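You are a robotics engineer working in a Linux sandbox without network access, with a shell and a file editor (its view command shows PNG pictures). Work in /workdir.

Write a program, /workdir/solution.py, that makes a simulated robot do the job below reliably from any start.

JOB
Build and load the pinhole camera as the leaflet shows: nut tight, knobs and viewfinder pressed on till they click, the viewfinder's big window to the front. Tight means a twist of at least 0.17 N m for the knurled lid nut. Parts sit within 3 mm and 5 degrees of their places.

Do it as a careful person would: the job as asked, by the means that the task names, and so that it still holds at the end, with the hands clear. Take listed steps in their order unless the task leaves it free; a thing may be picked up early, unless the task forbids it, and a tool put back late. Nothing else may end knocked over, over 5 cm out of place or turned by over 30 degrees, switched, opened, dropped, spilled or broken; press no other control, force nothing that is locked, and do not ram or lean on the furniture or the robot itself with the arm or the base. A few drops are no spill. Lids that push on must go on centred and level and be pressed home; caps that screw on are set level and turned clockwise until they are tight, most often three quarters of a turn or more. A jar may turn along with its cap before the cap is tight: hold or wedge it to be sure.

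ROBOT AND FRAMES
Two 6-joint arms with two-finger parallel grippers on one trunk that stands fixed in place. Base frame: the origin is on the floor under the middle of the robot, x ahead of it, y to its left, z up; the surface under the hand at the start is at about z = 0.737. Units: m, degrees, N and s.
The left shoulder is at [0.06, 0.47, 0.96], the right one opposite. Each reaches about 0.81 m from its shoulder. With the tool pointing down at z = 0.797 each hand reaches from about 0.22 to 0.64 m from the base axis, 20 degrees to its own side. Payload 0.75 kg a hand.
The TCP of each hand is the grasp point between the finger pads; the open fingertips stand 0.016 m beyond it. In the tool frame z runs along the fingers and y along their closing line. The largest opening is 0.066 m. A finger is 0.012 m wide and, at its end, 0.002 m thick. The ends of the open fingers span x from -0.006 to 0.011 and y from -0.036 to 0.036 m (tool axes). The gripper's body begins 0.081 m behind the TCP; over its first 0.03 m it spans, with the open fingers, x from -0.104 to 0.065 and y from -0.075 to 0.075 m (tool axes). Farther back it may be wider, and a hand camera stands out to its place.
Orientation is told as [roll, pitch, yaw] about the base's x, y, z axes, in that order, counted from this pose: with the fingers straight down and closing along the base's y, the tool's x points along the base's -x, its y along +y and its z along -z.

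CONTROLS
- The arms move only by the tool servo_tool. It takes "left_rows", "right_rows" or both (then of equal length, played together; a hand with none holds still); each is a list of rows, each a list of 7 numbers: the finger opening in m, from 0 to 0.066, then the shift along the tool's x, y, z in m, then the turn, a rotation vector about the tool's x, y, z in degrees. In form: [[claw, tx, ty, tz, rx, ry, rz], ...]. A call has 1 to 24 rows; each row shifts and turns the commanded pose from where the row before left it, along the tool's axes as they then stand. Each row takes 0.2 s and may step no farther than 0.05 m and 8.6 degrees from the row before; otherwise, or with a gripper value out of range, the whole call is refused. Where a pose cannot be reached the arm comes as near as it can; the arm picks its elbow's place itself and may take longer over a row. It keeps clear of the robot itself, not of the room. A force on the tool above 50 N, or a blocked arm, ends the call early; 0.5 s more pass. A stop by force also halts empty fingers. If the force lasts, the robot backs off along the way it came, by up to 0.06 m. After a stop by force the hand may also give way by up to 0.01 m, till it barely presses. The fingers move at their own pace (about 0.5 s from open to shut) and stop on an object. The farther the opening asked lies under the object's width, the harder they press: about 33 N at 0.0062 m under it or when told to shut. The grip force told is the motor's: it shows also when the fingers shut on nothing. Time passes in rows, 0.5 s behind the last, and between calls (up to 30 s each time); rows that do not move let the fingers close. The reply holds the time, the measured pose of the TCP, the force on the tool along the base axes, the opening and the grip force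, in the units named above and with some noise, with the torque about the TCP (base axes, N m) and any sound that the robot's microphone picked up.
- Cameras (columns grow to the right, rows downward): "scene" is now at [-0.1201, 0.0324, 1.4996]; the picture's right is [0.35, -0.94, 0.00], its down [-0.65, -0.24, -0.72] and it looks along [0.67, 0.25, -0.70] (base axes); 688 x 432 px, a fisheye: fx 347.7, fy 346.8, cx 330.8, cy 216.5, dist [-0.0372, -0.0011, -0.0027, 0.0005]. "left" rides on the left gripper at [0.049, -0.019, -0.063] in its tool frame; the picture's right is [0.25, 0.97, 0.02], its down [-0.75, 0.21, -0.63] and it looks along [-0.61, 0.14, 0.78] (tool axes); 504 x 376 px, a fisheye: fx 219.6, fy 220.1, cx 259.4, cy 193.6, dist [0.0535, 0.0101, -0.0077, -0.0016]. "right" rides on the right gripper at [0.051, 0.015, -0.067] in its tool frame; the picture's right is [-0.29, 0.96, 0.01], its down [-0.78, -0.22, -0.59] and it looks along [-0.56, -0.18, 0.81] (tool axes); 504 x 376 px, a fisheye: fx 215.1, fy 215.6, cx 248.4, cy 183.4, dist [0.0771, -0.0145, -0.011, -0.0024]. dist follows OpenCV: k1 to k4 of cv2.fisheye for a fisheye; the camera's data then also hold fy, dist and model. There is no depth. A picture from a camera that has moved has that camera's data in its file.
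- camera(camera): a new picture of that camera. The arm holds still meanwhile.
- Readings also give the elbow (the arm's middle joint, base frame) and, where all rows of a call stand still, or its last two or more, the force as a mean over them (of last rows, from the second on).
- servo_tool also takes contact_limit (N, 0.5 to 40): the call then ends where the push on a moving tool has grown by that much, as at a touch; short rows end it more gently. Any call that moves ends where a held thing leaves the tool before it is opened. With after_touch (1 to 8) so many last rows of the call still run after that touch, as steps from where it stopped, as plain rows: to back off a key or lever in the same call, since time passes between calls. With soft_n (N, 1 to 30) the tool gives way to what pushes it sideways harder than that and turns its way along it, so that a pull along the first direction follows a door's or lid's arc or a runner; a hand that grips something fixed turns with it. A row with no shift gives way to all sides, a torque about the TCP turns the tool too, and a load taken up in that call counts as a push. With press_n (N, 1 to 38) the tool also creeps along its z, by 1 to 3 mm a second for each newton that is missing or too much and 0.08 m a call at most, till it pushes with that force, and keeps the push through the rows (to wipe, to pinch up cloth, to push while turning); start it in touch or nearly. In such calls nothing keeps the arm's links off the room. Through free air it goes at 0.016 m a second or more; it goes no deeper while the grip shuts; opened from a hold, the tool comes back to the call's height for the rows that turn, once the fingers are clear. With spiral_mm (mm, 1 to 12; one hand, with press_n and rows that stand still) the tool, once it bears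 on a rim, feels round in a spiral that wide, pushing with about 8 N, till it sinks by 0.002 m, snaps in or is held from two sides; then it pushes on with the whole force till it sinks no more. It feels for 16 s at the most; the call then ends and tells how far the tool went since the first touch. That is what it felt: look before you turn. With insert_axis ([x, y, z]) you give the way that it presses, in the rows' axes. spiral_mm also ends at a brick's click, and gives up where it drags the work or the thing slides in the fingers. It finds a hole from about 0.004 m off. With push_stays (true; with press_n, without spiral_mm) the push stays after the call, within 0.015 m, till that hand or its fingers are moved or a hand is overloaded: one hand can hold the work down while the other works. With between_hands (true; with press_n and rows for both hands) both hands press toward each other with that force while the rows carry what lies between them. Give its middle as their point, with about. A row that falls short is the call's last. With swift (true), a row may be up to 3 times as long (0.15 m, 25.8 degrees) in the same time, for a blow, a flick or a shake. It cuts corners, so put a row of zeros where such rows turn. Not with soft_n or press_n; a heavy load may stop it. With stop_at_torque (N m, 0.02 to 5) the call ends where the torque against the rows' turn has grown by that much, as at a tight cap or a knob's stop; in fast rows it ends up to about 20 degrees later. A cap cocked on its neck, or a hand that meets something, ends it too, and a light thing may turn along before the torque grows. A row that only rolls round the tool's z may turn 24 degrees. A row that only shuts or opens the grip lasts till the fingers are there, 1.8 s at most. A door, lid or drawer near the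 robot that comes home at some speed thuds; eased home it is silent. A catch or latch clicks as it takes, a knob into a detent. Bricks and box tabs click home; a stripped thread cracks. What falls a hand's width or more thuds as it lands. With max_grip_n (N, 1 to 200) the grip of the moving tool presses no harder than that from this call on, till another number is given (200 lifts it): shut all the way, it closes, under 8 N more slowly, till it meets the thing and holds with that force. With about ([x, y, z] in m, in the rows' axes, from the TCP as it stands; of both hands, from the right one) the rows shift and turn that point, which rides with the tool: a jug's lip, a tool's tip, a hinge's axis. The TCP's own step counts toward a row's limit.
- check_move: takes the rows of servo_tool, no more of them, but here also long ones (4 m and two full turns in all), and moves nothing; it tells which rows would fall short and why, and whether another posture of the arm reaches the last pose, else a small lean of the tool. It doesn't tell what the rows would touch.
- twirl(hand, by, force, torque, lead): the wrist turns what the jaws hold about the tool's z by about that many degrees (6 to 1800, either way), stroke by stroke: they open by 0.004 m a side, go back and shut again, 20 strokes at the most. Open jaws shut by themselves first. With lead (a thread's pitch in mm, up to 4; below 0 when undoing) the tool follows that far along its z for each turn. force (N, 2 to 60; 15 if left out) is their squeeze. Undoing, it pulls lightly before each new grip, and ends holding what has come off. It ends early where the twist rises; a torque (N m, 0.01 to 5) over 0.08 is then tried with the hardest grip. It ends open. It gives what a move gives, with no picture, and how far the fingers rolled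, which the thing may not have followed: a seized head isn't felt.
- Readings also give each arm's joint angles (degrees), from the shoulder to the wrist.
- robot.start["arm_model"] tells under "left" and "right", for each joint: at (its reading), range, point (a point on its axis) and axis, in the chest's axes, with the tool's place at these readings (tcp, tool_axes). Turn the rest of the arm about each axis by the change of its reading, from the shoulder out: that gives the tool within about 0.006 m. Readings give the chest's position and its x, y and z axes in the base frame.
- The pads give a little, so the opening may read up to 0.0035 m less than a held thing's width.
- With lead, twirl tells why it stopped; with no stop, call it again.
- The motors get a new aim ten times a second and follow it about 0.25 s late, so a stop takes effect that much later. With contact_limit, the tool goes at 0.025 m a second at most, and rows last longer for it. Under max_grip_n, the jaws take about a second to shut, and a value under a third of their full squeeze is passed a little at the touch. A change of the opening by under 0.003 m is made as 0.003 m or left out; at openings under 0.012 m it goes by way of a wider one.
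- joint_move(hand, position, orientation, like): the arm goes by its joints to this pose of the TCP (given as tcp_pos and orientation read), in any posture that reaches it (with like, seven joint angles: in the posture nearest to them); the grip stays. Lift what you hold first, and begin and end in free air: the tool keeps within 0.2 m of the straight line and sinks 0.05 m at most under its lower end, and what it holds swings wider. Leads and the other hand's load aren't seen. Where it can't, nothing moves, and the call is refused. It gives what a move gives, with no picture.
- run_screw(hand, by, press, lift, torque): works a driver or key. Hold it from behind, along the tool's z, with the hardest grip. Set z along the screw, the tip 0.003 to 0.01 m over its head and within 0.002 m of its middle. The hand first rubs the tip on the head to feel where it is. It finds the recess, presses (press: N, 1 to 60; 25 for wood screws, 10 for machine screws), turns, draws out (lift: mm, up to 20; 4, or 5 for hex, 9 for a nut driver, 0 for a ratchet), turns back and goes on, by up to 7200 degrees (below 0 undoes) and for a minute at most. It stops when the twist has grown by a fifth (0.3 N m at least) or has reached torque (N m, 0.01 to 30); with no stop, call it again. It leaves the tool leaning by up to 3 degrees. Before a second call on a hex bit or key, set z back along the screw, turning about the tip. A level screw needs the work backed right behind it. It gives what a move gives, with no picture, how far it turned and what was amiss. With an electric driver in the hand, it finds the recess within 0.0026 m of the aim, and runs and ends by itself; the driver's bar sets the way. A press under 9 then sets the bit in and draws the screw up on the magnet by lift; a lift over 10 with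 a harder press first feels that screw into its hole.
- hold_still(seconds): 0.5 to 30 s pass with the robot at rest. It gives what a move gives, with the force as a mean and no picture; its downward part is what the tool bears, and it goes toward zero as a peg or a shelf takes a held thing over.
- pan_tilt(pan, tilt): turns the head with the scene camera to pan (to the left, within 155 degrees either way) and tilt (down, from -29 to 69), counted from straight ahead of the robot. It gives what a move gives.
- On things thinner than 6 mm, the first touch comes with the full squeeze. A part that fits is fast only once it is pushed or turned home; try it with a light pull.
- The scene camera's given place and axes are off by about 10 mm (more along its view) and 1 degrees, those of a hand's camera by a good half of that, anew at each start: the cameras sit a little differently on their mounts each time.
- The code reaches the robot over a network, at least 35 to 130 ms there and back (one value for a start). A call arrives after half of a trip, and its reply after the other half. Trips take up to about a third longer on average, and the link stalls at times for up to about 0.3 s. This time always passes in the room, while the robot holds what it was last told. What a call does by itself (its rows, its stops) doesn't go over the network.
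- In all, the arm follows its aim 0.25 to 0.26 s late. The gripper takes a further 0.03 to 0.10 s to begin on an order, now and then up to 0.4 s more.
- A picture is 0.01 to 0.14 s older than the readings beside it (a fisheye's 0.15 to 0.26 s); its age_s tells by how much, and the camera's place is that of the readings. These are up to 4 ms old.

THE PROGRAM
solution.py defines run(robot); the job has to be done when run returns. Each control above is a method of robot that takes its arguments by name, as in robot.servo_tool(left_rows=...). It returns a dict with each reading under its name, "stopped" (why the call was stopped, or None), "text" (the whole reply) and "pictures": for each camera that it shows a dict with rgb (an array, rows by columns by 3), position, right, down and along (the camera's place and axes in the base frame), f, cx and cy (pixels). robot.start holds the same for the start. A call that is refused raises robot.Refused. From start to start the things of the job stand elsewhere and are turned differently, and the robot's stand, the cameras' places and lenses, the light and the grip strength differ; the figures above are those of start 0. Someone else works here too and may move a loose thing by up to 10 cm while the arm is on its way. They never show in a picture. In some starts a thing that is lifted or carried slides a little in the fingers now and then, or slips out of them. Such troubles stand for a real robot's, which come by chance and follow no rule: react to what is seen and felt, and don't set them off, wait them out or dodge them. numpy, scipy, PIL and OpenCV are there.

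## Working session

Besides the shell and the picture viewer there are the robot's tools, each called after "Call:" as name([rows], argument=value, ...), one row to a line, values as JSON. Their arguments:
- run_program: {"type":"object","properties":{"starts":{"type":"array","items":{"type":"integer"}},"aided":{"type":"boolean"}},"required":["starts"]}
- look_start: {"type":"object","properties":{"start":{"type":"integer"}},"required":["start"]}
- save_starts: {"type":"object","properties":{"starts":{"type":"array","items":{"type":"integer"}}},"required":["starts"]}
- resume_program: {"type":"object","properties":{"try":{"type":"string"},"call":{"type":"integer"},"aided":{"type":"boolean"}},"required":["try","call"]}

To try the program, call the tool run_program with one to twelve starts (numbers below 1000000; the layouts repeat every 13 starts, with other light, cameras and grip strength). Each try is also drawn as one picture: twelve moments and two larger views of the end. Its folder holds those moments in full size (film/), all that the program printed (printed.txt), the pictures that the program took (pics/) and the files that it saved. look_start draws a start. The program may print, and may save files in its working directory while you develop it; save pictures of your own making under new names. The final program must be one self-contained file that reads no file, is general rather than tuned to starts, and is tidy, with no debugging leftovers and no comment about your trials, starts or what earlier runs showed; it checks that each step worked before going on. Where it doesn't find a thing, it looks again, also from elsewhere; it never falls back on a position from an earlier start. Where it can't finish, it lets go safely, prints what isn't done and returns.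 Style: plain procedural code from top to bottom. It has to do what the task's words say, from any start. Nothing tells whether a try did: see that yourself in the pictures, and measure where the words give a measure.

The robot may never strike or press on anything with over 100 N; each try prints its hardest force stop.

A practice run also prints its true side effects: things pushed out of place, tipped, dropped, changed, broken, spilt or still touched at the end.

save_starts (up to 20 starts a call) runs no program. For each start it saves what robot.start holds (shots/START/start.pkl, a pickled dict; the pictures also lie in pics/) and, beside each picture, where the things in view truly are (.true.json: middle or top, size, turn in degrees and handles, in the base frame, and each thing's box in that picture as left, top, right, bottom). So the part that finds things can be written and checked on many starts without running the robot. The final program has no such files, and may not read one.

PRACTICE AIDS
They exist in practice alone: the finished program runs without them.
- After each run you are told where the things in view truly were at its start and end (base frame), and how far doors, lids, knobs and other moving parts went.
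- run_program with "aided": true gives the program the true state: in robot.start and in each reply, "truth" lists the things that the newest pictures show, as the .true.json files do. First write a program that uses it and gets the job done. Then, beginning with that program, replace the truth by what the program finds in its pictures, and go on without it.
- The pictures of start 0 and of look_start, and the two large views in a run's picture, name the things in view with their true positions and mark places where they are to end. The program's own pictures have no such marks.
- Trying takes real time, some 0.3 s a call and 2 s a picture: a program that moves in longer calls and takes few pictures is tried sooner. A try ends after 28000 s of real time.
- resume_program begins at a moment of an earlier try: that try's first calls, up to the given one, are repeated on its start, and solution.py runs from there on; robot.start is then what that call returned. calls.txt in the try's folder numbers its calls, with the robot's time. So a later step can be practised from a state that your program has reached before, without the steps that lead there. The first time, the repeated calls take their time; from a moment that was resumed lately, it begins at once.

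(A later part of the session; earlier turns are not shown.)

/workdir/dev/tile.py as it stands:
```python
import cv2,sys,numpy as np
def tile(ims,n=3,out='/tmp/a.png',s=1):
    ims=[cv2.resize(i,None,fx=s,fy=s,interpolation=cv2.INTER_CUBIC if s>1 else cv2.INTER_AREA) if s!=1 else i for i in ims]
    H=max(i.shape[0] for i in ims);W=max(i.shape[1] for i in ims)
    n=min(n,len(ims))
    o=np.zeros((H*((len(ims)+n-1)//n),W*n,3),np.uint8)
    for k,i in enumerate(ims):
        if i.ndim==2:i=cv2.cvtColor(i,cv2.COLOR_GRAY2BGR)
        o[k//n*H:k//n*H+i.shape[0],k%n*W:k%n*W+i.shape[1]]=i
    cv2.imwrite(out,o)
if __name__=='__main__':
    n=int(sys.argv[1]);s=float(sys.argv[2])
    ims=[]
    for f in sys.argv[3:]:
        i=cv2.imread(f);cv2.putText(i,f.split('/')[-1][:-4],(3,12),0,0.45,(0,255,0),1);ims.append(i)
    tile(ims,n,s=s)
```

```bash
cd /workdir && cat src/gg_survey.py src/h_grasp.py; cat dev/x_lift.py
```

```text
# ---------------------------------------------------------------- searching the table

FIRST_LOOKS = ((0, 60, 0.26), (60, 60, 0.22), (30, 40, 0.23), (-60, 45, 0.22), (120, 65, 0.2), (-120, 65, 0.2))   # side, slope, distance
CLOSE_LOOKS = ((0, 70, 0.19), (100, 70, 0.16), (-100, 70, 0.16), (-10, 30, 0.2), (70, 30, 0.17))
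SWEEP = ((0.48, 0.34), (0.7, 0.38), (0.66, 0.12), (0.46, 0.08))


def missing(job):
    held = [job[hand]["holds"] for hand in HANDS]
    return [name for name in RESTS if name not in (*job["places"], *job["fitted"], *held)]


def unexplained(job, views, height=8 * MM):
    """Spots where all views show something that is not known yet, as (point, size) pairs, the likeliest first."""
    grid = np.mgrid[0.24:0.86:0.003, -0.58:0.58:0.003]
    points = np.dstack([*grid, np.full(grid[0].shape, job["table"] + height)])
    looks, finds = 0, 0
    for view in views:
        pixels = project(view, points)
        known = np.isfinite(cast_all(view, surroundings(job, None), pixels.reshape(-1, 2))[0]).reshape(grid[0].shape)
        in_sight = ndimage.binary_erosion((sample(view["free"], pixels) > 0.99) & ~known, iterations=3, border_value=1)
        in_sight &= unit(view["pose"][:3, 3] - points)[..., 2] > 0.55
        thing, sharp = (sample(layer, pixels) > 0.5 for layer in standing_out(view))
        coloured = np.abs(tones(sample(view["image"], pixels))[..., 1:]).sum(2) > 0.2
        outlined = ndimage.binary_closing(sharp & in_sight, iterations=4)
        looks, finds = looks + in_sight, finds + (ndimage.binary_dilation(outlined | thing & coloured) & in_sight)
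    blobs, count = ndimage.label(ndimage.binary_opening(finds > 0.72 * looks))
    spots = []
    for blob in (blobs == number for number in range(1, count + 1)):
        if blob.sum() >= 14:
            weight = blob.sum() * min(1, looks[blob].mean() / 3) * (1 if blob[1:-1, 1:-1].sum() == blob.sum() else 0.005)
            spots.append((weight, points[blob][cv2.GaussianBlur(blob * 1.0, (0, 0), 8)[blob].argmax()], 0.003 * np.sqrt(blob.sum())))
    return [spot[1:] for spot in sorted(spots, key=lambda spot: -spot[0])]


def body_from_afar(job, view):
    """The likeliest pose of the body anywhere on the table, by its colours and its outline. None if nothing is like it."""
    fits = [(0.0, None)]
    for spot in np.mgrid[0.36:0.7:0.15, -0.375:0.4:0.15].reshape(2, -1).T:
        for area, pose in colour_matches(job, view, "body", UPRIGHT, spot, 0.08)[:3]:
            if area > 0.002 and in_work_area(apply(pose, job["shapes"]["body"]["edge_points"])).all():
                found = fit_edges([view], job["shapes"]["body"], pose, freedom(pose, (10, 10, 10), (1, 1, 8)), reaches=(5, 3, 2))
                fits.append((area * found["share"] ** 2, pose))
    note("body from afar", sorted(round(fit[0] * 1e4) for fit in fits)[::-1])
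    return max(fits, key=lambda fit: fit[0])[1]


def spot_body(job, pan):
    """Place the leaflet and the body roughly, from the head's camera. Gives whether something like the body shows."""
    take_reading(job, job["robot"].pan_tilt(pan=pan, tilt=45))
    job.update(places={}, sightings=[], overview=snap(job, "scene"))
    find_leaflet(job, [job["overview"]])
    body = body_from_afar(job, job["overview"])
    if body is not None:
        job["places"]["body"] = body
    return body is not None


def seek_body(job, view):
    """The best fit of the body to a view whose camera may still be some way off its believed place."""
    body, shape = job["places"]["body"], job["shapes"]["body"]
    starts = [body] + [pose for _, pose in colour_matches(job, view, "body", UPRIGHT, body[:3, 3], 0.11)[:3]]
    best = {"share": 0.0}
    for attempt in range(24):
        start = shift(job["dice"].normal(size=3) * 8 * MM * (attempt >= 4)) @ starts[attempt % 4]
        for pose in (start, spun(start, np.pi)):
            found = fit_edges([view], shape, pose, np.diag([0.02] * 3 + [0.1] * 3), reaches=(24, 16, 10, 5, 3, 2)[2 * (attempt == 0):])
            best = max(best, found, key=lambda fit: fit["share"] * (fit.get("count", 0) > 120))
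        if best["share"] > 0.72:
            break
    return best


def study_body(job, looks):
    """Look at the body from several sides with each hand, and calibrate by that. Gives whether all sightings agree."""
    job["stand"] += 1
    views, misfit = [], np.inf
    for hand in nearest_first(job["places"]["body"][:3, 3]):
        make_way(job, hand)
        for side, slope, distance in looks:
            point = apply(job["places"]["body"], 0.055 * Z)
            view = look_at(job, hand, point, distance, slope * DEG, heading(point - SHOULDER[hand]) + side * DEG, ("body",), 0.03)
            found = seek_body(job, view) if view else {"share": 0}
            if found["share"] > 0.55:
                note_body(job, view, found)
                misfit = calibrate(job)
                views = [{**v, "pose": tool_pose(job, v["camera"], v["q"]) @ job[v["camera"]]["mount"]} for v in views + [view]]
                if missing(job):
                    find_leaflet(job, [job["overview"], *views])
            note("  body", hand, found["share"], misfit, job["scale"], job["table"] / MM, job["places"]["body"][:2, 3] / MM, heading(job["places"]["body"][:, 0]) / DEG)
    if misfit < 2.5 and all(sum(view["camera"] == hand for view in views) >= 3 for hand in HANDS):
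        return True
    job["sightings"] = [sighting for sighting in job["sightings"] if sighting["stand"] != job["stand"]]
    return False


def look_near(job, point, distance, slope, axis=None, ignore=()):
    """Look at a point with the nearer hand, or else the other; if an axis (a heading) is given, along it from either end."""
    for hand in nearest_first(point):
        outward = heading(point - SHOULDER[hand])
        make_way(job, hand)
        view = look_at(job, hand, point, distance, slope, None if axis is None else outward + wrap(2 * (axis - outward)) / 2, ignore, 0.012)
        if view:
            return view
    return None


def see_into(job, holder):
    """Find which of the missing parts stand in a holder."""
    names = [name for name in NESTS[holder][0] if name in missing(job)]
    pose = job["places"][holder]
    side = job["dice"].choice((-30, 30)) * DEG
    view = names and look_near(job, apply(pose, 0.03 * Z), 0.19, 58 * DEG, heading(pose[:, 1]) + side, (holder, *NESTS[holder][0]))
    if view and update_holder(job, [view], holder):
        fill_nests(job, view, holder, names)
    elif view:
        forget(job, holder)


def fill_nests(job, view, holder, names):
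    """Match parts to the free nests of a holder, by how their outlines and colours fit a view."""
    nests = [job["places"][holder] @ shift(np.array(nest) * job["scale"] * MM) for nest in NESTS[holder][1]]
    nests = [nest for nest in nests if clearance(job, np.append(apply(nest, 0.012 * Z), 0)[None], (holder,)) > 0.012]
    scores, poses = np.zeros((len(names), len(nests))), {}
    for row, column in np.ndindex(scores.shape):
        for way in range(1 + (names[row] == "shutter")):
            pose = nests[column] @ turn(Z * np.pi * way)
            found = fit_resting(job, [view], names[row], pose, 1.0)
            score = found["share"] + found["area"] / (1500 * MM ** 2)
            if score > max(0.55, scores[row, column]):
                scores[row, column], poses[row, column] = score, pose
    note("  nests", holder, names, scores.ravel() * 100)
    for row, column in zip(*linear_sum_assignment(scores, maximize=True)):
        if scores[row, column]:
            job["places"][names[row]] = poses[row, column]


def facing_evidence(job, view, name, pose):
    """From -1 to 1: how well the face that a view shows of the shutter or the viewfinder agrees with a pose.

    The shutter has a light boss on its front; the viewfinder has a dark eyehole on its back, and an even window on its front."""
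    eye = apply(inv(pose), view["pose"][:3, 3])
    x, z = (np.mgrid[-8:8.1:0.5, 40:60:0.5] if name == "shutter" else np.mgrid[-5.5:5.6:0.5, 10.5:17.6:0.5]).reshape(2, -1)
    face = np.column_stack([x, 0 * x + np.sign(eye[1]) * (2 if name == "shutter" else 13), z]) * job["scale"] * MM
    pixels = project(view, apply(pose, face))
    fingers = ndimage.map_coordinates(view["fingers"], pixels.T[::-1], order=0, cval=np.inf)
    nearest = np.minimum(cast_all(view, surroundings(job, name), pixels)[0], fingers)
    if sample(view["free"], pixels).min() < 0.5 or np.any(nearest < np.linalg.norm(face - eye, axis=1) - 0.01):
        return 0.0
    tone = tones(sample(cv2.GaussianBlur(view["image"], (0, 0), 0.8), pixels))
    squareness = min(1, 2 * abs(unit(eye - face.mean(0))[1])) ** 2
    if name == "shutter":
        return squareness * (eye[1] < 0) * np.clip((np.median(tone[:, 1]) - np.percentile(tone[:, 1], 3) - 0.22) / 0.12, -1, 1)
    return squareness * np.sign(eye[1]) / 2 * np.clip((np.percentile(tone[:, 0], 65) - np.percentile(tone[:, 0], 3) - 0.38) / 0.2, -1, 1)


def ways_round(job, name, pose):
    """The poses in which the shutter or the viewfinder would have about the same outline as in one pose, which comes first."""
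    return [turned_over(job, name, pose, axis) for axis in (0 * X, Z, X, Y)[:4 if name == "shutter" and not holder_of(job, name) else 2]]


def check_way_round(job, name):
    """Look at the front or back of a part whose outline is the same both ways, and turn its known pose round if need be."""
    pose = job["places"][name]
    evidence = np.array([20 * part_skin(job, name, way)[:, 2].min() for way in ways_round(job, name, pose)])
    for side, slope in job["dice"].uniform(-4, 4, (4, 2)) + ((10, 35), (-20, 45), (25, 25), (-5, 50)):
        view = look_near(job, apply(pose, job["shapes"][name]["high"] * 0.7 * Z), 0.15, slope * DEG, heading(pose[:, 1]) + side * DEG, (name,))
        found = view and refit(job, [view], name, pose, freedom(pose, (4, 4, 0.5), (0.1, 0.1, 1)))
        if found and found["share"] < SEEN and np.ptp(evidence) < 0.2:
            return forget(job, name)
        if found and found["share"] > SEEN:
            evidence += [facing_evidence(job, view, name, way) for way in ways_round(job, name, found["pose"])]
        note("  way round", name, evidence - evidence.min())
        if np.sum(evidence > evidence.max() - 1.3) == 1:
            break
    job["places"][name] = ways_round(job, name, pose)[evidence.argmax()]
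    if np.ptp(evidence) > 0.8 or len(evidence) > 2:         # a shutter that lies on its boss is checked again in the hand
        job["either_way"].remove(name)


def holder_of(job, name):
    """The holder that a part stands in, or None."""
    for holder, (names, _) in NESTS.items():
        if name in names and name in job["places"] and holder in job["places"]:
            if distance_to(job["shapes"][holder], job["places"][holder], job["places"][name][None, :3, 3])[0] < 0:
                return holder
    return None


def forget(job, name):
    """Take a thing that is no longer where it was as missing, along with the holder it stood in and all else in that."""
    holder = name if name in NESTS else holder_of(job, name)
    note("  forget", name, holder)
    for other in [name, holder] + [other for other in job["places"] if holder and holder_of(job, other) == holder]:
        if other in job["places"]:
            job["last_seen"][other] = job["places"].pop(other)[:3, 3]


def identify(job, spot, size, axis):
    """Look closely at a spot and place the missing thing that lies there. Gives its name or None, and the views taken.

    Unless it is surely seen standing on the table, a look from another side is added: it may have fallen and lean on something."""
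    names, spread = missing(job), 0.02 + 0.3 * size
    view = look_near(job, spot, 0.17 + 0.5 * size, 60 * DEG, axis)
    views, found = [view], view and recognise(job, view, names, spot, spread)
    plain = found and (found["name"] not in SEATS or found["name"] == "finder" or found["name"] not in SLIDES and found["share"] > SURE)
    if view and not plain and len(names) <= 3:
        views.append(look_near(job, spot, 0.17 + 0.3 * size, 50 * DEG, heading(spot - view["pose"][:3, 3]) + np.pi / 2))
        found = recognise_fallen(job, views, [name for name in names if name in SEATS], spot, spread, found) if views[1] else found
    note(" spot", spot / MM, size / MM, len(views), found and (found["name"], round(found["share"], 2), round(found["area"] * 1e6), round(float(found["pose"][2, 2]), 1)))
    if found:
        other_end_up = found["name"] in ("mask", "plate", "nut", *REELS) and found["pose"][2, 2] < 0
        job["places"][found["name"]] = turned_over(job, found["name"], found["pose"], X * other_end_up)
    return found and found["name"], [view for view in views if view]


def tops(job):
    """The tops of the things that a part may have fallen on, as (point, size) pairs."""
    return [(apply(job["places"][name], height * MM * Z), 2 * job["shapes"][name]["high"][:2].max())
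            for name, height in (("slide holder", 24), ("knob holder", 26), ("lid", 16), ("body", 88)) if name in job["places"]]


def remoteness(job, spot):
    """From 0 to 1.5: how far a spot lies from where the missing things were last."""
    return min(float(np.clip(length((spot - job["last_seen"].get(name, spot))[:2]) / 0.2 - 0.6, 0, 1.5)) for name in missing(job))


def survey(job):
    """Sweep the table with both hands' cameras, then take a close look at whatever is not known yet."""
    sought, views, tried = missing(job), [], []
    for hand in HANDS:
        rise(job, hand, max(0.0, job["table"] + 0.12 - tool_pose(job, hand)[2, 3]))
    job["unknown_height"] = UNKNOWN_HEIGHT
    for hand in sorted(HANDS, key=lambda hand: -np.abs(job[hand]["q"] - PARKED).max()):
        make_way(job, hand)
        for x, y in SWEEP + job["dice"].uniform(-0.02, 0.02, (len(SWEEP), 2)):
            views.append(look_at(job, hand, np.array([x, -SIDE[hand] * y, job["table"]]), 0.33, 62 * DEG, SIDE[hand] * 10 * DEG, ("body",), 0.03))
    views = [view for view in views if view]
    find_leaflet(job, [job["overview"], *views])
    for holder in set(NESTS) & set(job["places"]):
        see_into(job, holder)
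    while missing(job) and len(tried) < 2 * len(sought) + 7:
        spots = unexplained(job, views)[:len(sought) + 4] + tops(job) * (len(sought) <= 3)
        spots = [(sum(length(spot - other) < 0.02 for other in tried), spot, size) for spot, size in spots]
        visits, spot, size = min(spots, key=lambda option: option[0] + remoteness(job, option[1]), default=(3, None, 0))
        if visits > 2:
            break
        name, close_views = identify(job, spot, size, job["dice"].uniform(0, np.pi) if visits else None)
        if name in NESTS:
            see_into(job, name)
        views += close_views
        tried += [] if name in job["places"] else [spot]
    job["unknown_height"] = 0.0
    job["either_way"] |= {"shutter", "finder"} & set(sought)
    job["not_found"] = len(missing(job))
    note("survey", missing(job), against_truth(job))
# ---------------------------------------------------------------- choosing how to hold a part

PAD = np.array([3, 0, 15.4]) * MM                # the middle of the fingertips, in tool axes
ALL_ROUND = [(np.cos(a), np.sin(a), 0) for a in np.arange(0, 180, 15) * DEG]
GRIPS = {       # pinched point (mm), closing lines, width (mm), how far the tips reach past it (mm; below 0: by touch), drawback
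    "body": [((0, -2.5, 80), ALL_ROUND, 6, 6, 0)] + [((x, 0, 64), [Y], 56, 6, 1.5) for x in (-32, 32)],
    "film": [((0, 0, 59), ALL_ROUND, 25, 6, 0), ((0, 0, 25), ALL_ROUND, 23.5, 6, 1)],
    "spool": [((0, 0, 61), ALL_ROUND, 25, 6, 0), ((0, 0, 25), ALL_ROUND, 13, 6, 1)],
    "mask": [((x, 0, 61), [Y], 3, 4.5, 0.03 * abs(x)) for x in (-28, -14, 0, 14, 28)]
    + [grip for x in (-31.7, 31.7) for grip in (((x, 0, 25), [Y], 3, 4.5, 2), ((x, 0, 25), [X], 6.6, -2, 3))],
    "plate": [((0, 0, 59), [Y], 1.6, 6, 0), ((0, 0, 25), [X], 30, -2.5, 3)] + [((x, 0, 25), [Y], 1.6, 5, 2) for x in (-10, 10)],
    "shutter": [((0, 0, 63), [Y], 4, 4.5, 0), ((0, 0, 62), [X], 26, 5, 0.5), ((0, 0, 32), [X], 26, -1, 2)]
    + [(point, [Y], 4, 4.5, 2) for point in ((-8, 0, 28), (8, 0, 28), (0, 0, 5))],
    "lid": [((x, 0, 5), [Y], 56, 3, 0.01 * abs(x)) for x in (-60, -28, 28, 60)] + [((-29, 0, 11.5), ALL_ROUND, 6.6, 2, 2)]
    + [((0, y, 4), [Z], 8, 5, 2) for y in (-20, 20)],
    "nut": [((0, 0, 6), ALL_ROUND, 22, 3, 0), ((0, 0, 5.5), [Z], 11, 1, 2)],
    "knob": [((0, 0, 23), ALL_ROUND, 22, 4, 0), ((0, 0, 7), ALL_ROUND, 6.4, 4, 0.2)],
    "finder": [((0, 0, 13), [X], 18, 5, 0), ((0, 0, 13), [Y], 26, 5, 0.1), ((0, 0, 10.5), [Z], 21, 3, 1), ((0, 0, 4), [X], 18, 1, 2)],
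}
GRIPS["second knob"] = GRIPS["knob"]
SEATS = {       # in the leaflet's order: place on the body (mm), heights over it at which the part enters (mm), equal ways round
    "mask": ((0, 9.5, 6), [66], 2), "plate": ((0, -21.5, 6), [66], 2), "shutter": ((0, -30.55, 20), [52, 42], 1),
    "film": ((-56.1, 6, 6), [66], 24), "spool": ((56.1, 6, 6), [66], 24), "lid": ((0, 0, TOP), [19, 5.7], 1),
    "nut": ((0, -2.5, TOP + LID), [11], 24), "knob": ((-56.05, 5.9, TOP + LID - 15), [15], 24),
    "second knob": ((56.05, 5.9, TOP + LID - 15), [15], 24), "finder": ((-29, 0, TOP + LID), [6], 1),
}
INSIDE = ("mask", "plate", "film", "spool")
DROPPED_IN = (*INSIDE, "shutter")               # these slide the last of their way by their own weight
PRESSED_ON = ("knob", "second knob", "finder")
MOST_LEAN = 52 * DEG


def lean_of(pose):
    return angle_between(pose[:3, 2], -Z)


def all_grasps(job, name):
    """Every way to pinch a part: the tool's pose in the part's frame, the width pinched, and a drawback."""
    grasps = []
    for point, closings, width, past, drawback in GRIPS[name]:
        for closing in np.vstack([closings, np.negative(closings)]):
            first = Y if abs(closing[2]) > 0.5 else -Z
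            start = frame(np.cross(closing, first), closing, first, np.array(point) * job["scale"] * MM)
            for askew in (0,) if len(closings) > 1 else (0, -5, 5, -10, 10):
                for angle in np.arange(0, 360, 7.5):
                    pose = start @ turn(Y * angle * DEG) @ turn(X * askew * DEG)
                    pose = pose @ shift(past * MM * Z - PAD + 6 * MM * pose[2, 0] * X * (name == "lid"))   # flat: use the lower corner
                    grasps.append({"pose": pose, "pinch": start[:3, 3], "closing": closing, "width": width * job["scale"] * MM,
                                   "drawback": drawback + 0.12 * abs(askew), "by_touch": past < 0})
    return grasps


def posture_cost(job, hand, pose, rise, slack=0.0):
    """How awkward it is for an arm to work at a pose and up to a height over it (inf if it cannot)."""
    cost = 0.0
    for height in (0, rise):
        q = angles_for(job, hand, shift(height * Z) @ pose, slack)
        if q is None:
            return np.inf
        to_limit = np.minimum(q - LOWEST, HIGHEST - q) / (np.array([10, 10, 20, 30, 25, 20]) * DEG)
        cost = max(cost, 0.6 * np.clip(1 - to_limit, 0, 2).max() + 0.15 * abs(q[3]) + 0.03 * abs(q[5]))
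    return cost


def hand_room(job, hand, pose, width, name):
    """The room that a hand at a pose leaves to all but one part; the wider parts of the hand count with a margin."""
    balls = hand_skin(job, hand, width)
    balls[:, 3] += np.clip(0.08 * (PAD[2] - balls[:, 2]), 0, 5 * MM)
    balls = carried(pose, balls)
    return min(clearance(job, balls, (name,)), room_clearance(job, balls[balls[:, 3] > 2 * MM]))


def crowding_cost(room):
    return np.inf if room < 0 else max(0.0, 1 - room / (5 * MM))


def fits_round(job, hand, name, grasp):
    balls = carried(grasp["pose"], hand_skin(job, hand, grasp["width"] + 3 * MM))
    return (distance_to(job["shapes"][name], np.eye(4), balls[:, :3]) - balls[:, 3]).min() > -2.5 * MM


def pick_options(job, hand, name, pose):
    """The grasps with which a hand can reach a part at a pose, with their costs."""
    options = []
    for grasp in all_grasps(job, name):
        tool = pose @ grasp["pose"]
        if lean_of(tool) < MOST_LEAN:
            options.append((grasp["drawback"] + 1.5 * lean_of(tool) + posture_cost(job, hand, tool, 0.03), grasp))
    return [option for option in options if option[0] < np.inf]


def tips_too_low(job, tool, opening):
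    """By how much the fingertips of a tool at a pose would reach into the table."""
    tips = FINGER_TIP + Y * opening / 2
    return max(0.0, job["table"] + MM - apply(tool, np.vstack([tips, tips * (1, -1, 1)]))[:, 2].min())


def pick_opening(job, hand, name, pose, grasp):
    """The opening with which to come down on a part, and the cost of the crowding there."""
    lift = tips_too_low(job, pose @ grasp["pose"], min(OPEN, grasp["width"] + 14 * MM))
    if lift > 3 * MM or not fits_round(job, hand, name, grasp):
        return np.inf, OPEN
    openings = [(extra + 200 * lift, min(OPEN, grasp["width"] + spare * MM)) for extra, spare in ((0, 22), (0.15, 14), (0.5, 8))]
    return min((extra + crowding_cost(hand_room(job, hand, pose @ grasp["pose"], width, name)), width) for extra, width in openings)


def seat_poses(job, name):
    """The equally good poses of a part in the body's frame."""
    place, _, ways = SEATS[name]
    poses = [shift(np.array(place) * job["scale"] * MM) @ turn(Z * 2 * np.pi * k / ways) for k in range(ways)]
    if name == "nut":
        poses += [pose @ shift(2 * job["shapes"][name]["middle"]) @ turn(X * np.pi) for pose in poses]
    return poses


def best_seating(job, hand, name, grasp, slack=0.0):
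    """The cheapest way to bring a part so held to its seat: cost, seat pose in the body's frame, height of release.

    slack (an angle) eases the limits, for a grip that came out a little different from its plan."""
    rise = SEATS[name][1][0] * job["scale"] * MM + 0.012
    options = []
    for seat in seat_poses(job, name):
        tool = job["places"]["body"] @ seat @ grasp["pose"]
        if lean_of(tool) < (20 * DEG if name in ("nut", *PRESSED_ON) else MOST_LEAN) + slack:
            options.append((lean_of(tool) + posture_cost(job, hand, tool, rise, slack), seat, tool))
    best = (np.inf, None, 0.0)
    for cost, seat, tool in sorted(options, key=lambda option: option[0]):
        for drop in np.array((0, 3, 6, 9, 12, 15, 18, 22, 27, 33) if name in DROPPED_IN else (0, 2)) * MM:
            lowest = shift((drop - 3 * MM * (name in REELS)) * Z) @ tool
            if cost + 25 * drop < best[0] and hand_room(job, hand, lowest, release_opening(grasp["width"]), name) > MM - 0.015 * slack:
                best = (cost + 25 * drop, seat, drop)
    return best


def release_opening(width):
    return max(width + 7 * MM, 0.0125) if width < OPEN - 11 * MM else OPEN


def seating_cost(job, hand, name, grasp):
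    return best_seating(job, hand, name, grasp)[0] if grasp["drawback"] < 2 else np.inf


def plan_grasp(job, name, then=lambda hand, grasp: 0.0):
    """The best empty hand, grasp and opening for picking a part up, or None. then(hand, grasp) is the cost of what is to follow."""
    least, plan, pose = np.inf, None, job["places"][name]
    options = [(cost, hand, grasp) for hand in HANDS if not job[hand]["holds"] for cost, grasp in pick_options(job, hand, name, pose)]
    for cost, hand, grasp in sorted(options, key=lambda option: option[0]):
        if cost > least - 0.1:
            break
        crowding, opening = pick_opening(job, hand, name, pose, grasp)
        cost += crowding + (then(hand, grasp) if cost + crowding < least else 0)
        if cost < least:
            least, plan = cost, {**grasp, "hand": hand, "opening": opening, "cost": cost}
    return plan


def grasp_of(job, hand):
    return {"pose": inv(job[hand]["held"]), "width": job[hand]["held_width"]}

def draw_in(job, hand):
    arm = job[hand]
    def say(tag):
        note('X', tag, arm['q'][1:5] / DEG, arm['torques'], job['reading'][hand + '_force'], job['reading'][hand + '_ft_torque'], job['reading'][hand + '_tcp_pos'][2] * 1000, job['reading']['stopped'])
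    def step(sh, el, pace, still=3):
        d = np.array([0, sh, el, 0, -sh - el, 0]) * DEG
        ok = send(job, hand, [arm['aim_q'] + d] * (1 + still), pace); say((sh, el, pace)); return ok
    say('start')
    for _ in range(10): step(-0.3, 0, 0.004)
    for pace in (0.002, 0.004, 0.008): step(-2, 0, pace, 0)
    for _ in range(5): step(0, 0.3, 0.004)
    for _ in range(6): step(0.3, 0, 0.004)
    for _ in range(5): step(0, 0.6, 0.004)
    raise StopRun()
```

```bash
cd /workdir && ls runs/032_start59 runs/032_start59/pics | head -30; ./n 032_59 0 84 | cut -c1-220 | grep -v ' body ' | head -40; cat dev/w.py | head -90
```

```text
runs/032_start59:
notes.txt
pics
printed.txt
solution.py

runs/032_start59/pics:
000_left.json
000_left.png
000_right.json
000_right.png
000_scene.json
000_scene.png
008_scene.json
008_scene.png
011_right.json
011_right.png
013_right.json
013_right.png
016_right.json
016_right.png
019_right.json
019_right.png
023_right.json
023_right.png
026_right.json
026_right.png
032_left.json
032_left.png
034_left.json
55 spot [504 314 751.2] 145 1 ('slide holder', 0.84, 7809, 1.0)
57 place slide holder 0.823 250 [0.7 0 -0.3] [-0.2 0.4 -0.1]
57 holder moved [0.1 0.3 -0.5 -0.2 0.1 0]
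57 nests slide holder ['mask' 'plate' 'shutter'] [0 0 126.4 72.2 60.5 0 97.2 0 0]
60 spot [564 -217 751.2] 88 1 ('knob holder', 0.93, 2924, 1.0)
62 place knob holder 0.953 313 [0.2 0.2 -0.4] [0.6 -0.3 0.2]
62 holder moved [0.2 -0.1 -0.6 0.6 -0.4 0.3]
62 nests knob holder ['knob' 'second knob'] [109.8 109.7 109.8 109.7]
64 spot [378 -88 751.2] 109 1 ('lid', 0.97, 7431, 1.0)
68 spot [672 128 751.2] 52.8 1 ('spool', 0.99, 1017, 1.0)
71 spot [498 -286 751.2] 47.5 1 ('film', 0.98, 891, 1.0)
75 spot [492 233 751.2] 42.3 1 ('finder', 0.71, 454, 1.0)
79 spot [567 -112 751.2] 39.3 1 ('nut', 0.82, 404, 1.0)
79 survey [] ['WRONG shutter 11 mm -179 deg' 'WRONG finder 6 mm -179 deg']
79 move lid right 0.317 0.0765 right
84 place lid 0.258 560 [-1.1 5.6 -1.9] [0.9 1.1 -0.5]
84 forget lid None
import sys,glob,pickle,time,json,os;sys.path.insert(0,'/workdir/dev')
for f in sorted(glob.glob('/workdir/src/*.py')): exec(compile(open(f).read(),f,'exec'))
_mv=make_view
exec(open('/workdir/dev/harness.py').read())
make_view=_mv
def note(*a): print(' '.join(('%.3g' % x if isinstance(x, float) else str(x)) for x in a))
from tile import tile
_s=open('/workdir/dev/v.py').read()
exec(_s[_s.index('def draw'):_s.index('def tpose')]+_s[_s.index('def refine'):]);F6=np.diag([.02]*3+[.1]*3)
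def load(d):
    if not os.path.isdir(d): d=sorted(glob.glob('/workdir/runs/'+d.replace('_','_start')))[-1]
    D=pickle.load(open(d+'/dev.pkl','rb'));D['dir']=d
    for c in('left','right','scene'):
        fs=sorted(glob.glob(d+'/pics/*_%s.png'%c),key=lambda f:int(os.path.basename(f).split('_')[0]))
        js=[json.load(open(f[:-3]+'json')) if os.path.exists(f[:-3]+'json') else None for f in fs];k=0
        for r in D['views']:
            if r['camera']==c:
                m=[i for i,j in enumerate(js) if j and all(j.get(x)==(list(r['picture'][x]) if x!='age_s' else r['picture'].get(x)) for x in('position','along','age_s'))]
                r['file']=fs[m[-1]] if m else fs[min(k+(r['n']>0),len(fs)-1)];k+=r['n']>0
    return D
def jobat(D,rec,final=False):
    job=copy.deepcopy(rec['job'])
    if final:
        last=D['views'][-1]['job']
        for h in HANDS:
            for k in('offsets','mount','fingers_seen'):job[h][k]=last[h][k]
        for k in('table','scale'):job[k]=last[k]
    job.setdefault('leaflet',(.8,0,0,.42));job.setdefault('dice',np.random.default_rng(0));job.setdefault('fitted',[]);job['sounds']='';job.setdefault('last_seen',{});job.setdefault('either_way',set())
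    set_scale(job,job['scale']);return job
def getview(D,rec,final=False):
    if isinstance(rec,int): rec=[r for r in D['views'] if r['n']>=rec][0]
    job=jobat(D,rec,final)
    rgb=np.ascontiguousarray(cv2.imread(rec['file'])[...,::-1])
    v=make_view(job,rec['camera'],{**rec['picture'],'rgb':rgb});v.update(n=rec['n'],tag=rec['tag'],truth=rec['truth'])
    return job,v
def pic(v,gam=.6,label=None,flip=True):
    im=(255*(v['rgb'][...,::-1]/255.)**gam).astype(np.uint8)
    if flip and v['camera']!='scene':im=im[::-1,::-1]
    im=im.copy();cv2.putText(im,label or '%s %s'%(v['n'],v['tag']),(3,14),0,.5,(0,255,0),1);return im
def virt(v,target,half,n=300,gam=.6,label=None,asp=1):
    p=v['pose'][:3,3];a=unit(np.array(target)-p);r=unit(np.cross(a,Z));d=np.cross(a,r)
    u,w=np.meshgrid(np.linspace(-half,half,n),np.linspace(-half*asp,half*asp,int(n*asp)))
    uv=project(v,np.array(target)+u[...,None]*r+w[...,None]*d).astype(np.float32)
    im=cv2.remap(np.ascontiguousarray(v['image'][...,::-1]),uv[...,0],uv[...,1],cv2.INTER_CUBIC)
    im=(255*np.clip(im*.85,0,1)**gam).astype(np.uint8)
    if label:cv2.putText(im,label,(3,14),0,.45,(0,120,0),1)
    return im
if os.path.exists('/tmp/a.png'):os.remove('/tmp/a.png')
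RUNS=['012_1']+['013_%d'%k for k in(0,2,3,4,5,6,7,8,9,10,11,12)];RUNS[0],RUNS[1]=RUNS[1],RUNS[0]
def truthat(D,n,name):
    best=None
    for k,_,_,r in D['calls']:
        for t in r.get('truth') or []:
            if NAMES.get(t['name'])==name and (best is None or abs(k-n)<best[0]):best=(abs(k-n),t)
def offset(D):
    job=jobat(D,D['views'][-1]);return apply(job['places']['body'],np.array([0,-4,45.5])*MM*job['scale'])-D['truth']['body']['centre']
def stateat(D,n):
    job=jobat(D,[v for v in D['views'] if v['n']<=n][-1])
    r=[c for c in D['calls'] if c[0]<=n and 'left_joint angles' in c[3]][-1][3]; take_reading(job,r); return job
def series(D,name,a,b):
    job=jobat(D,D['views'][-1]);last=None
    for k,_,_,r in D['calls']:
        ts={NAMES.get(t['name']):t for t in r.get('truth') or []}
        if a<=k<=b and name.replace('second ','') in ts and 'body' in ts:
            DEV['truth']=ts;DEV['last_truth']=r['truth'];s=rel_truth(job,name)[9:]
            if s!=last:print(k,s,end='; ')
            last=s
    print()
def sight_views(D,n):
    recs=[r for r in D['views'] if r['n']<=n][-3:]
    job=jobat(D,recs[-1]);hand=[h for h in HANDS if job[h]['holds']][0]
    recs=[r for r in recs if np.abs(r['job'][hand]['q']-job[hand]['q']).max()<.15*DEG and r['n']>n-14]
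    return job,hand,[getview(D,r)[1] for r in recs]
def overlay(v,target,half,placed,n=400,label=None):
    im=virt(v,target,half,n,label=label)
    p=v['pose'][:3,3];a=unit(np.array(target)-p);r=unit(np.cross(a,Z));d=np.cross(a,r)
    for (shape,pose,others),col in zip(placed,((0,255,0),(0,0,255),(255,0,0))):
        for w in apply(pose,outline(v,shape,pose,others)[0]):
            w=p+(w-p)*((target-p)@a)/((w-p)@a)-target
            cv2.circle(im,(int((w@r/half+1)*n/2),int((w@d/half+1)*n/2)),1,col,-1)
    return im
```

```bash
cd /workdir && ./n 032_59 665 1110 | cut -c1-200 | head -90
```

```text
665 place body 0.748 384 [0.3 -0.3 -0.1] [-0.1 0 0]
665 FITTED spool TRUE off [-1.1 1.5 0.1] yaw -79 tilt 0
665 fetch lid ('right', 0.41, 2)
670 place lid 0.573 547 [2 1.9 -2.6] [-1.1 -1.1 0.3]
675 down 0.0672 [0.2 0.7]
677 closed lid 59.1 59.7 [-0.6 0.2 0.1]
678 seat lid right True 0
686 sight 2 0.514 [-1.4 0.3 2 -0.5 -0.1 0.2]
695 hover 3.11 [0.2 0.7 0 0.1 0.2 0]
696 rub -0.689 [0.8 1.2 0] -4.75
697 rub -1.59 [0 -0.1 0.1] -4.82
698 rub -1.8 [0.3 -1.3 0.8] -4.31
699 rub -1.98 [0.9 1.9 -0.4] -3.07
700 rub -4.47 [-0.6 -0.5 0.8] -3.47
703 hover 8.51 [0.3 -0.3 0 0.5 -0.2 -0.2]
704 rub 7.53 [0.1 -0.5 -0.3] -8.01
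705 rub 7.51 [0.3 -0.4 0] -6.76
706 rub 7.72 [0.9 0 0.8] -6.29
707 rub 7.73 [0.5 0 0.1] -7.02
708 rub 7.72 [0.4 -0.1 -0.3] -7.13
709 rub 7.72 [0.4 -0.1 -0.2] -6.67
710 rub 7.8 [0.2 -0.2 -0.4] -6.73
711 rub 7.87 [0.5 0.1 0.3] -6.84
712 rub 7.7 [0.4 0.1 -0.3] -6.92
724 hover 7.71 [0.5 0.1 0 0 0.2 0.1]
725 rub 7.39 [-0.1 -0.6 0] -6.57
726 rub 7.41 [0 -0.5 0.1] -5.95
727 rub 7.43 [0 -0.4 0.2] -6.03
728 rub 7.51 [-0.1 -0.6 -0.5] -6.2
729 rub 7.58 [0.2 -0.3 0] -6.67
730 rub 7.65 [0.2 -0.4 0.8] -7.83
731 rub 7.52 [-0.2 -0.9 0.3] -8
732 rub 7.62 [0.8 0.1 -0.5] -4.96
733 rub 7.45 [0.3 -0.4 0.5] -8.72
736 hover 7.47 [0.4 -0.4 0 0.5 0.8 0]
737 rub 7.32 [-0.2 -0.3 -0.1] -6.6
738 rub 7.25 [-0.6 -0.5 -0.3] -6.34
739 rub 7.12 [-0.4 -0.4 0.1] -4.91
740 rub 7.1 [-0.4 -0.4 0.3] -4.1
741 rub 7.08 [-0.5 -0.5 -0.2] -4.72
742 rub 7.03 [0 -0.2 0.1] -5.86
743 rub 7.01 [0 -0.1 -0.3] -5.79
744 rub 6.91 [0.1 -0.2 0.6] -7.51
745 rub 6.93 [-0.4 -0.5 -0.2] -6.81
757 sight 2 0.388 [1.2 -1.6 0.4 1.3 6.7 -1.2]
767 sight: too few views
777 sight 2 0.406 [-3.2 -2.3 0.2 0.5 3.1 2.1]
777 forget body None
801 spot [327 29 750.7] 113 1 ('body', 0.83, 8355, 1.0)
801 survey [] ['WRONG finder 6 mm -179 deg']
801 bring body [] [0 -1.6 0.1 -0.1 0 0.6]
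801 seat lid right True 0
812 sight 2 0.411 [0.6 -0.7 -2.2 0.3 8.6 -0.6]
822 sight: too few views
833 sight: too few views
844 sight 2 0.393 [1.2 -0.7 -1.9 0.5 8.6 -0.2]
844 forget body None
867 spot [327 26 750.7] 111 1 ('body', 0.82, 8428, 1.0)
867 survey [] ['WRONG finder 6 mm -179 deg']
867 bring body [] [0 -2 0.1 -0.1 0 0.8]
867 seat lid right True 0
878 sight: too few views
891 sight: too few views
901 sight 2 0.454 [-1.6 -0.3 -4.6 -6.4 6.7 2.9]
920 hover 2.03 [-0.1 0.3 0 0.3 0.1 -0.1]
921 rub -2.11 [-0.1 -1.3 0] -3.41
922 rub -1.97 [0 -1.1 -1.4] -3.04
923 rub -1.95 [0 -1.1 -1.1] -3.25
924 rub -1.99 [0.3 -0.9 -0.3] -3.76
925 rub -2.13 [-0.1 -0.1 -1] -2.91
926 rub -2.23 [0.1 -0.1 -0.6] -4.1
930 STRAINED right [0.7 -5.5 -0.7]
930 hover 10.6 [0.3 -0.9 0 0.4 0.1 0]
931 rub 10.6 [-0.1 -0.9 0] -9.95
932 rub 10.2 [0.8 -0.7 0.9] -8.39
933 rub 10.2 [0.8 -0.7 1.1] -8.97
934 rub 10.2 [1.3 -0.3 0] -6.86
935 rub 10.3 [1.2 -0.7 -0.1] -8.23
936 rub 9.99 [0.7 -2 1.4] -7.47
937 rub 9.72 [1.4 -1.9 -1.5] -6.27
938 rub 9.56 [2.6 -1.1 0.2] -6.47
939 rub 9.84 [2.3 -1.1 -0.1] -6.35
943 STRAINED right [0.2 -5.4 -2]
943 hover 10.1 [1.2 -0.1 0 0.3 0.2 -0.4]
944 rub 9.76 [1.3 -1.4 -0.1] -9.27
945 rub 9.66 [0.3 -3.5 1.1] -9.12
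946 rub 9.75 [0.9 -2.5 1.9] -5.61
947 rub 9.89 [1.1 -1.8 0.1] -6.13
948 rub 9.92 [1 -1.8 -0.2] -6.56
949 rub 9.99 [1 -1.4 0.9] -6.68
```

```bash
cd /workdir && ls runs/032_start59/pics/*.png | xargs -n1 basename | sort -n | tr '\n' ' ' | cut -c1-2400; cat dev/tile.py; cat src/b_shapes.py
```

```text
000_left.png 000_right.png 000_scene.png 008_scene.png 011_right.png 013_right.png 016_right.png 019_right.png 023_right.png 026_right.png 032_left.png 034_left.png 037_left.png 041_left.png 044_left.png 047_left.png 050_left.png 052_left.png 055_left.png 057_left.png 061_right.png 064_right.png 066_right.png 070_right.png 074_left.png 076_left.png 080_right.png 082_right.png 085_right.png 090_left.png 094_right.png 099_left.png 104_right.png 107_right.png 110_right.png 113_right.png 115_right.png 118_right.png 120_right.png 123_left.png 126_left.png 128_left.png 132_right.png 134_right.png 137_right.png 139_right.png 141_right.png 145_right.png 150_left.png 156_right.png 159_right.png 162_right.png 168_left.png 171_left.png 176_right.png 178_right.png 181_right.png 183_right.png 199_right.png 201_right.png 214_right.png 271_right.png 273_right.png 276_right.png 279_right.png 281_right.png 284_right.png 288_left.png 291_left.png 293_left.png 297_right.png 300_right.png 302_right.png 310_right.png 327_right.png 331_left.png 333_left.png 336_left.png 339_left.png 342_left.png 347_right.png 349_right.png 353_right.png 356_right.png 358_right.png 361_left.png 363_left.png 374_left.png 380_right.png 383_right.png 394_right.png 397_right.png 408_left.png 417_left.png 419_left.png 421_left.png 430_left.png 435_right.png 439_right.png 453_right.png 457_right.png 466_right.png 469_right.png 486_right.png 489_right.png 500_left.png 508_left.png 510_left.png 513_left.png 515_left.png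 518_left.png 527_left.png 531_right.png 534_right.png 551_right.png 554_right.png 564_left.png 571_left.png 575_right.png 577_right.png 588_right.png 592_left.png 595_left.png 619_right.png 621_left.png 624_left.png 638_right.png 650_right.png 654_left.png 656_left.png 680_left.png 683_right.png 687_right.png 694_left.png 697_right.png 700_right.png 718_left.png 725_left.png 729_right.png 731_right.png 741_right.png 744_left.png 747_left.png 813_right.png 816_left.png 820_left.png 824_right.png 827_left.png 830_left.png 834_right.png 837_left.png 840_left.png 846_left.png 848_left.png 850_left.png 854_right.png 857_right.png 859_right.png 861_right.png 865_left.png 869_right.png 873_left.png 876_left.png 880_right.png 883_left.png 886_left.png 891_right.png 895_left.png 898_left.png 903_right.png 906_left.png 909_left.png 915_left.png 917_left.png 920_left.png 923_right.png 925_right.png 9
import cv2,sys,numpy as np
def tile(ims,n=3,out='/tmp/a.png',s=1):
    ims=[cv2.resize(i,None,fx=s,fy=s,interpolation=cv2.INTER_CUBIC if s>1 else cv2.INTER_AREA) if s!=1 else i for i in ims]
    H=max(i.shape[0] for i in ims);W=max(i.shape[1] for i in ims)
    n=min(n,len(ims))
    o=np.zeros((H*((len(ims)+n-1)//n),W*n,3),np.uint8)
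    for k,i in enumerate(ims):
        if i.ndim==2:i=cv2.cvtColor(i,cv2.COLOR_GRAY2BGR)
        o[k//n*H:k//n*H+i.shape[0],k%n*W:k%n*W+i.shape[1]]=i
    cv2.imwrite(out,o)
if __name__=='__main__':
    n=int(sys.argv[1]);s=float(sys.argv[2])
    ims=[]
    for f in sys.argv[3:]:
        i=cv2.imread(f);cv2.putText(i,f.split('/')[-1][:-4],(3,12),0,0.45,(0,255,0),1);ims.append(i)
    tile(ims,n,s=s)
# ---------------------------------------------------------------- the kit's shapes, in mm at nominal size

PAINTS = {                      # colour relative to the table top
    "table": (0.92, 0.92, 0.92), "wood": (0.44, 0.32, 0.23), "hollow": (0.06, 0.04, 0.02), "brass": (0.6, 0.43, 0.12),
    "pale": (0.73, 0.6, 0.47), "steel": (0.25, 0.24, 0.24), "black": (0.18, 0.18, 0.18), "yellow": (0.79, 0.62, 0.14),
    "green": (0.25, 0.4, 0.29), "red": (0.5, 0.19, 0.17), "beech": (0.86, 0.71, 0.53), "oak": (0.68, 0.54, 0.37),
    "chrome": (0.7, 0.7, 0.7), "polished": (0.55, 0.38, 0.1), "shade": (0.26, 0.18, 0.08), "print": (0.6, 0.55, 0.5),
}
COLOURS = np.array(list(PAINTS.values()))
BLACK, CHROME = (list(PAINTS).index(paint) for paint in ("black", "chrome"))
GLOSSY = [list(PAINTS).index(paint) for paint in ("chrome", "polished", "print", "oak", "beech")]   # these may look dark or light
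TONE_SPREADS = np.array([(0.6, 0.12 + 0.2 * (r - g) / r, 0.12 + 0.3 * (g - b) / g) for r, g, b in COLOURS])
TONE_SPREADS[GLOSSY[:3]] = (1.2, 0.2, 0.2), (1.5, 0.25, 0.5), (1.0, 0.3, 0.4)
EDGE_NOISE = 0.35               # pixels
SEEN, SURE = 0.45, 0.65         # shares of an outline that have to be found
TOP = 72.0                      # the body's rim
LID = 8.0                       # the lid's thickness


def box(x0, x1, y0, y1, z0, z1, paint):
    return [(None, (x0, y0, z0), (x1, y1, z1), paint)]


def rod(x, y, radius, z0, z1, paint):
    return [(2, (x - radius, y - radius, z0), (x + radius, y + radius, z1), paint)]


def boss(z, radius, y0, y1, paint):
    return [(1, (-radius, y0, z - radius), (radius, y1, z + radius), paint)]


def opening(x0, x1, y0, y1, paint="hollow", layer=1):
    return box(x0, x1, y0, y1, TOP - 1, TOP + 0.02 * layer, paint)


def lid_hole(x, y, radius):
    return rod(x, y, radius, -0.02, LID + 0.02, "shade")


def mirrored(solids):
    return solids + [(axis, (-hi[0], *lo[1:]), (-lo[0], *hi[1:]), paint) for axis, lo, hi, paint in solids]


REEL_ENDS = rod(0, 0, 12.45, 0, 2, "black") + rod(0, 0, 12.45, 60, 62, "black") + rod(0, 0, 5.3, 61, 62.02, "hollow")
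SOLIDS = {
    "body": box(-75, 75, -28, 28, 1.4, TOP, "wood") + opening(-33, 33, -22.9, -7.15) + opening(-33, 33, 2.15, 23)
    + rod(0, -2.5, 2.9, TOP, 90.1, "brass") + box(31, 65.4, -28.3, -27, 15.4, 27.4, "brass")
    + mirrored(opening(42.6, 69.67, -7.5, 19.5) + opening(32, 42, 15.15, 23) + opening(41, 43, 15.15, 19.5)
               + opening(32, 35.56, 7.55, 11.47) + rod(56.35, -18.2, 1.8, TOP, 77.7, "brass")
               + opening(15.5, 19.1, -22.9, -17, "steel", 2) + opening(12.45, 16, -20.05, -17, "steel", 2)
               + box(14.1, 18, -35.8, -28, 16.1, 62.2, "pale") + box(10.6, 15, -35.8, -33.1, 16.1, 62.2, "pale")),
    "film": REEL_ENDS + rod(0, 0, 11.7, 2, 60, "yellow") + rod(0, 0, 11.8, 21.5, 40.5, "green"),
    "spool": REEL_ENDS + rod(0, 0, 6.4, 2, 60, "black"),
    "mask": mirrored(box(28.4, 35, -1.5, 1.5, 0, 64, "black")) + box(-35, 35, -1.5, 1.5, 60.5, 64, "black")
    + box(-35, 35, -1.5, 1.5, 0, 3.5, "black"),
    "plate": box(-15, 15, -0.8, 0.8, 0, 64, "brass") + boss(32, 5.8, -1, 1, "black"),
    "shutter": box(-13, 13, -2, 2, 0, 68, "red") + boss(51.6, 3.8, -7, -2, "brass"),
    "lid": box(-75, 75, -28, 28, 0, LID, "beech") + rod(-29, 0, 3.3, LID, 13, "brass") + lid_hole(0, -2.55, 3.2)
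    + mirrored(lid_hole(56, 5.85, 3.5) + lid_hole(56, -18.1, 2.55)),
    "nut": rod(0, 0, 10.85, 0, 11, "polished") + rod(0, 0, 3.2, -0.02, 11.02, "hollow"),
    "knob": rod(0, 0, 3.2, 0, 15, "chrome") + rod(0, 0, 7, 15, 17.7, "black") + rod(0, 0, 10.85, 17.7, 28, "black"),
    "finder": box(-8.85, 8.85, -13, 13, 7.7, 21, "chrome") + box(-8.8, 8.8, -12.9, 12.9, 0, 7.7, "chrome")
    + box(-7.5, 7.5, -13.2, -12, 8.8, 19.3, "black") + boss(13.8, 3.1, 12, 13.2, "black"),
    "slide holder": box(-45, 45, -62, 62, 0, 16, "oak"),
    "knob holder": box(-42, 42, -18, 18, 0, 18, "oak"),
}
SOLIDS["second knob"] = SOLIDS["knob"]


def make_shape(solids, scale):
    """Solids in metres (boxes, and rods along an axis), with points along all their edges."""
    solids = [(axis, np.array(lo) * scale * MM, np.array(hi) * scale * MM, list(PAINTS).index(p)) for axis, lo, hi, p in solids]
    lows, highs = np.array([s[1] for s in solids]), np.array([s[2] for s in solids])
    low, high = lows.min(0), highs.max(0)
    spacing = float(np.clip(length(high - low) / 80, 0.8 * MM, 2 * MM))
    points, ways = [], []
    for axis, lo, hi, _ in solids:
        if axis is not None:
            along, radius = np.eye(3)[axis], (hi[0] - lo[0]) / 2
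            a = np.linspace(0, 2 * np.pi, max(12, int(2 * np.pi * radius / spacing)), endpoint=False)[:, None]
            out = np.cos(a) * X + np.sin(a) * np.cross(along, X)
            for sign in (-1, 1):
                points.append((lo + hi + sign * along * (hi - lo)) / 2 + radius * out)
                ways.append(np.cross(along, out))
            continue
        for k in range(3):
            count = int(np.ceil((hi[k] - lo[k]) / spacing))
            for first in (lo, hi):
                for second in (lo, hi):
                    p = np.zeros((count, 3))
                    p[:, k] = lo[k] + (np.arange(count) + 0.5) / count * (hi[k] - lo[k])
                    p[:, k - 1], p[:, k - 2] = first[k - 1], second[k - 2]
                    points.append(p)
                    ways.append(np.tile(np.eye(3)[k], (count, 1)))
    return {"solids": solids, "low": low, "high": high, "middle": (low + high) / 2, "radius": length(high - low) / 2 + MM,
            "centres": (lows + highs) / 2, "halves": (highs - lows) / 2, "round": np.array([s[0] == 2 for s in solids]),
            "spacing": spacing, "edge_points": np.vstack(points), "edge_ways": np.vstack(ways)}
```

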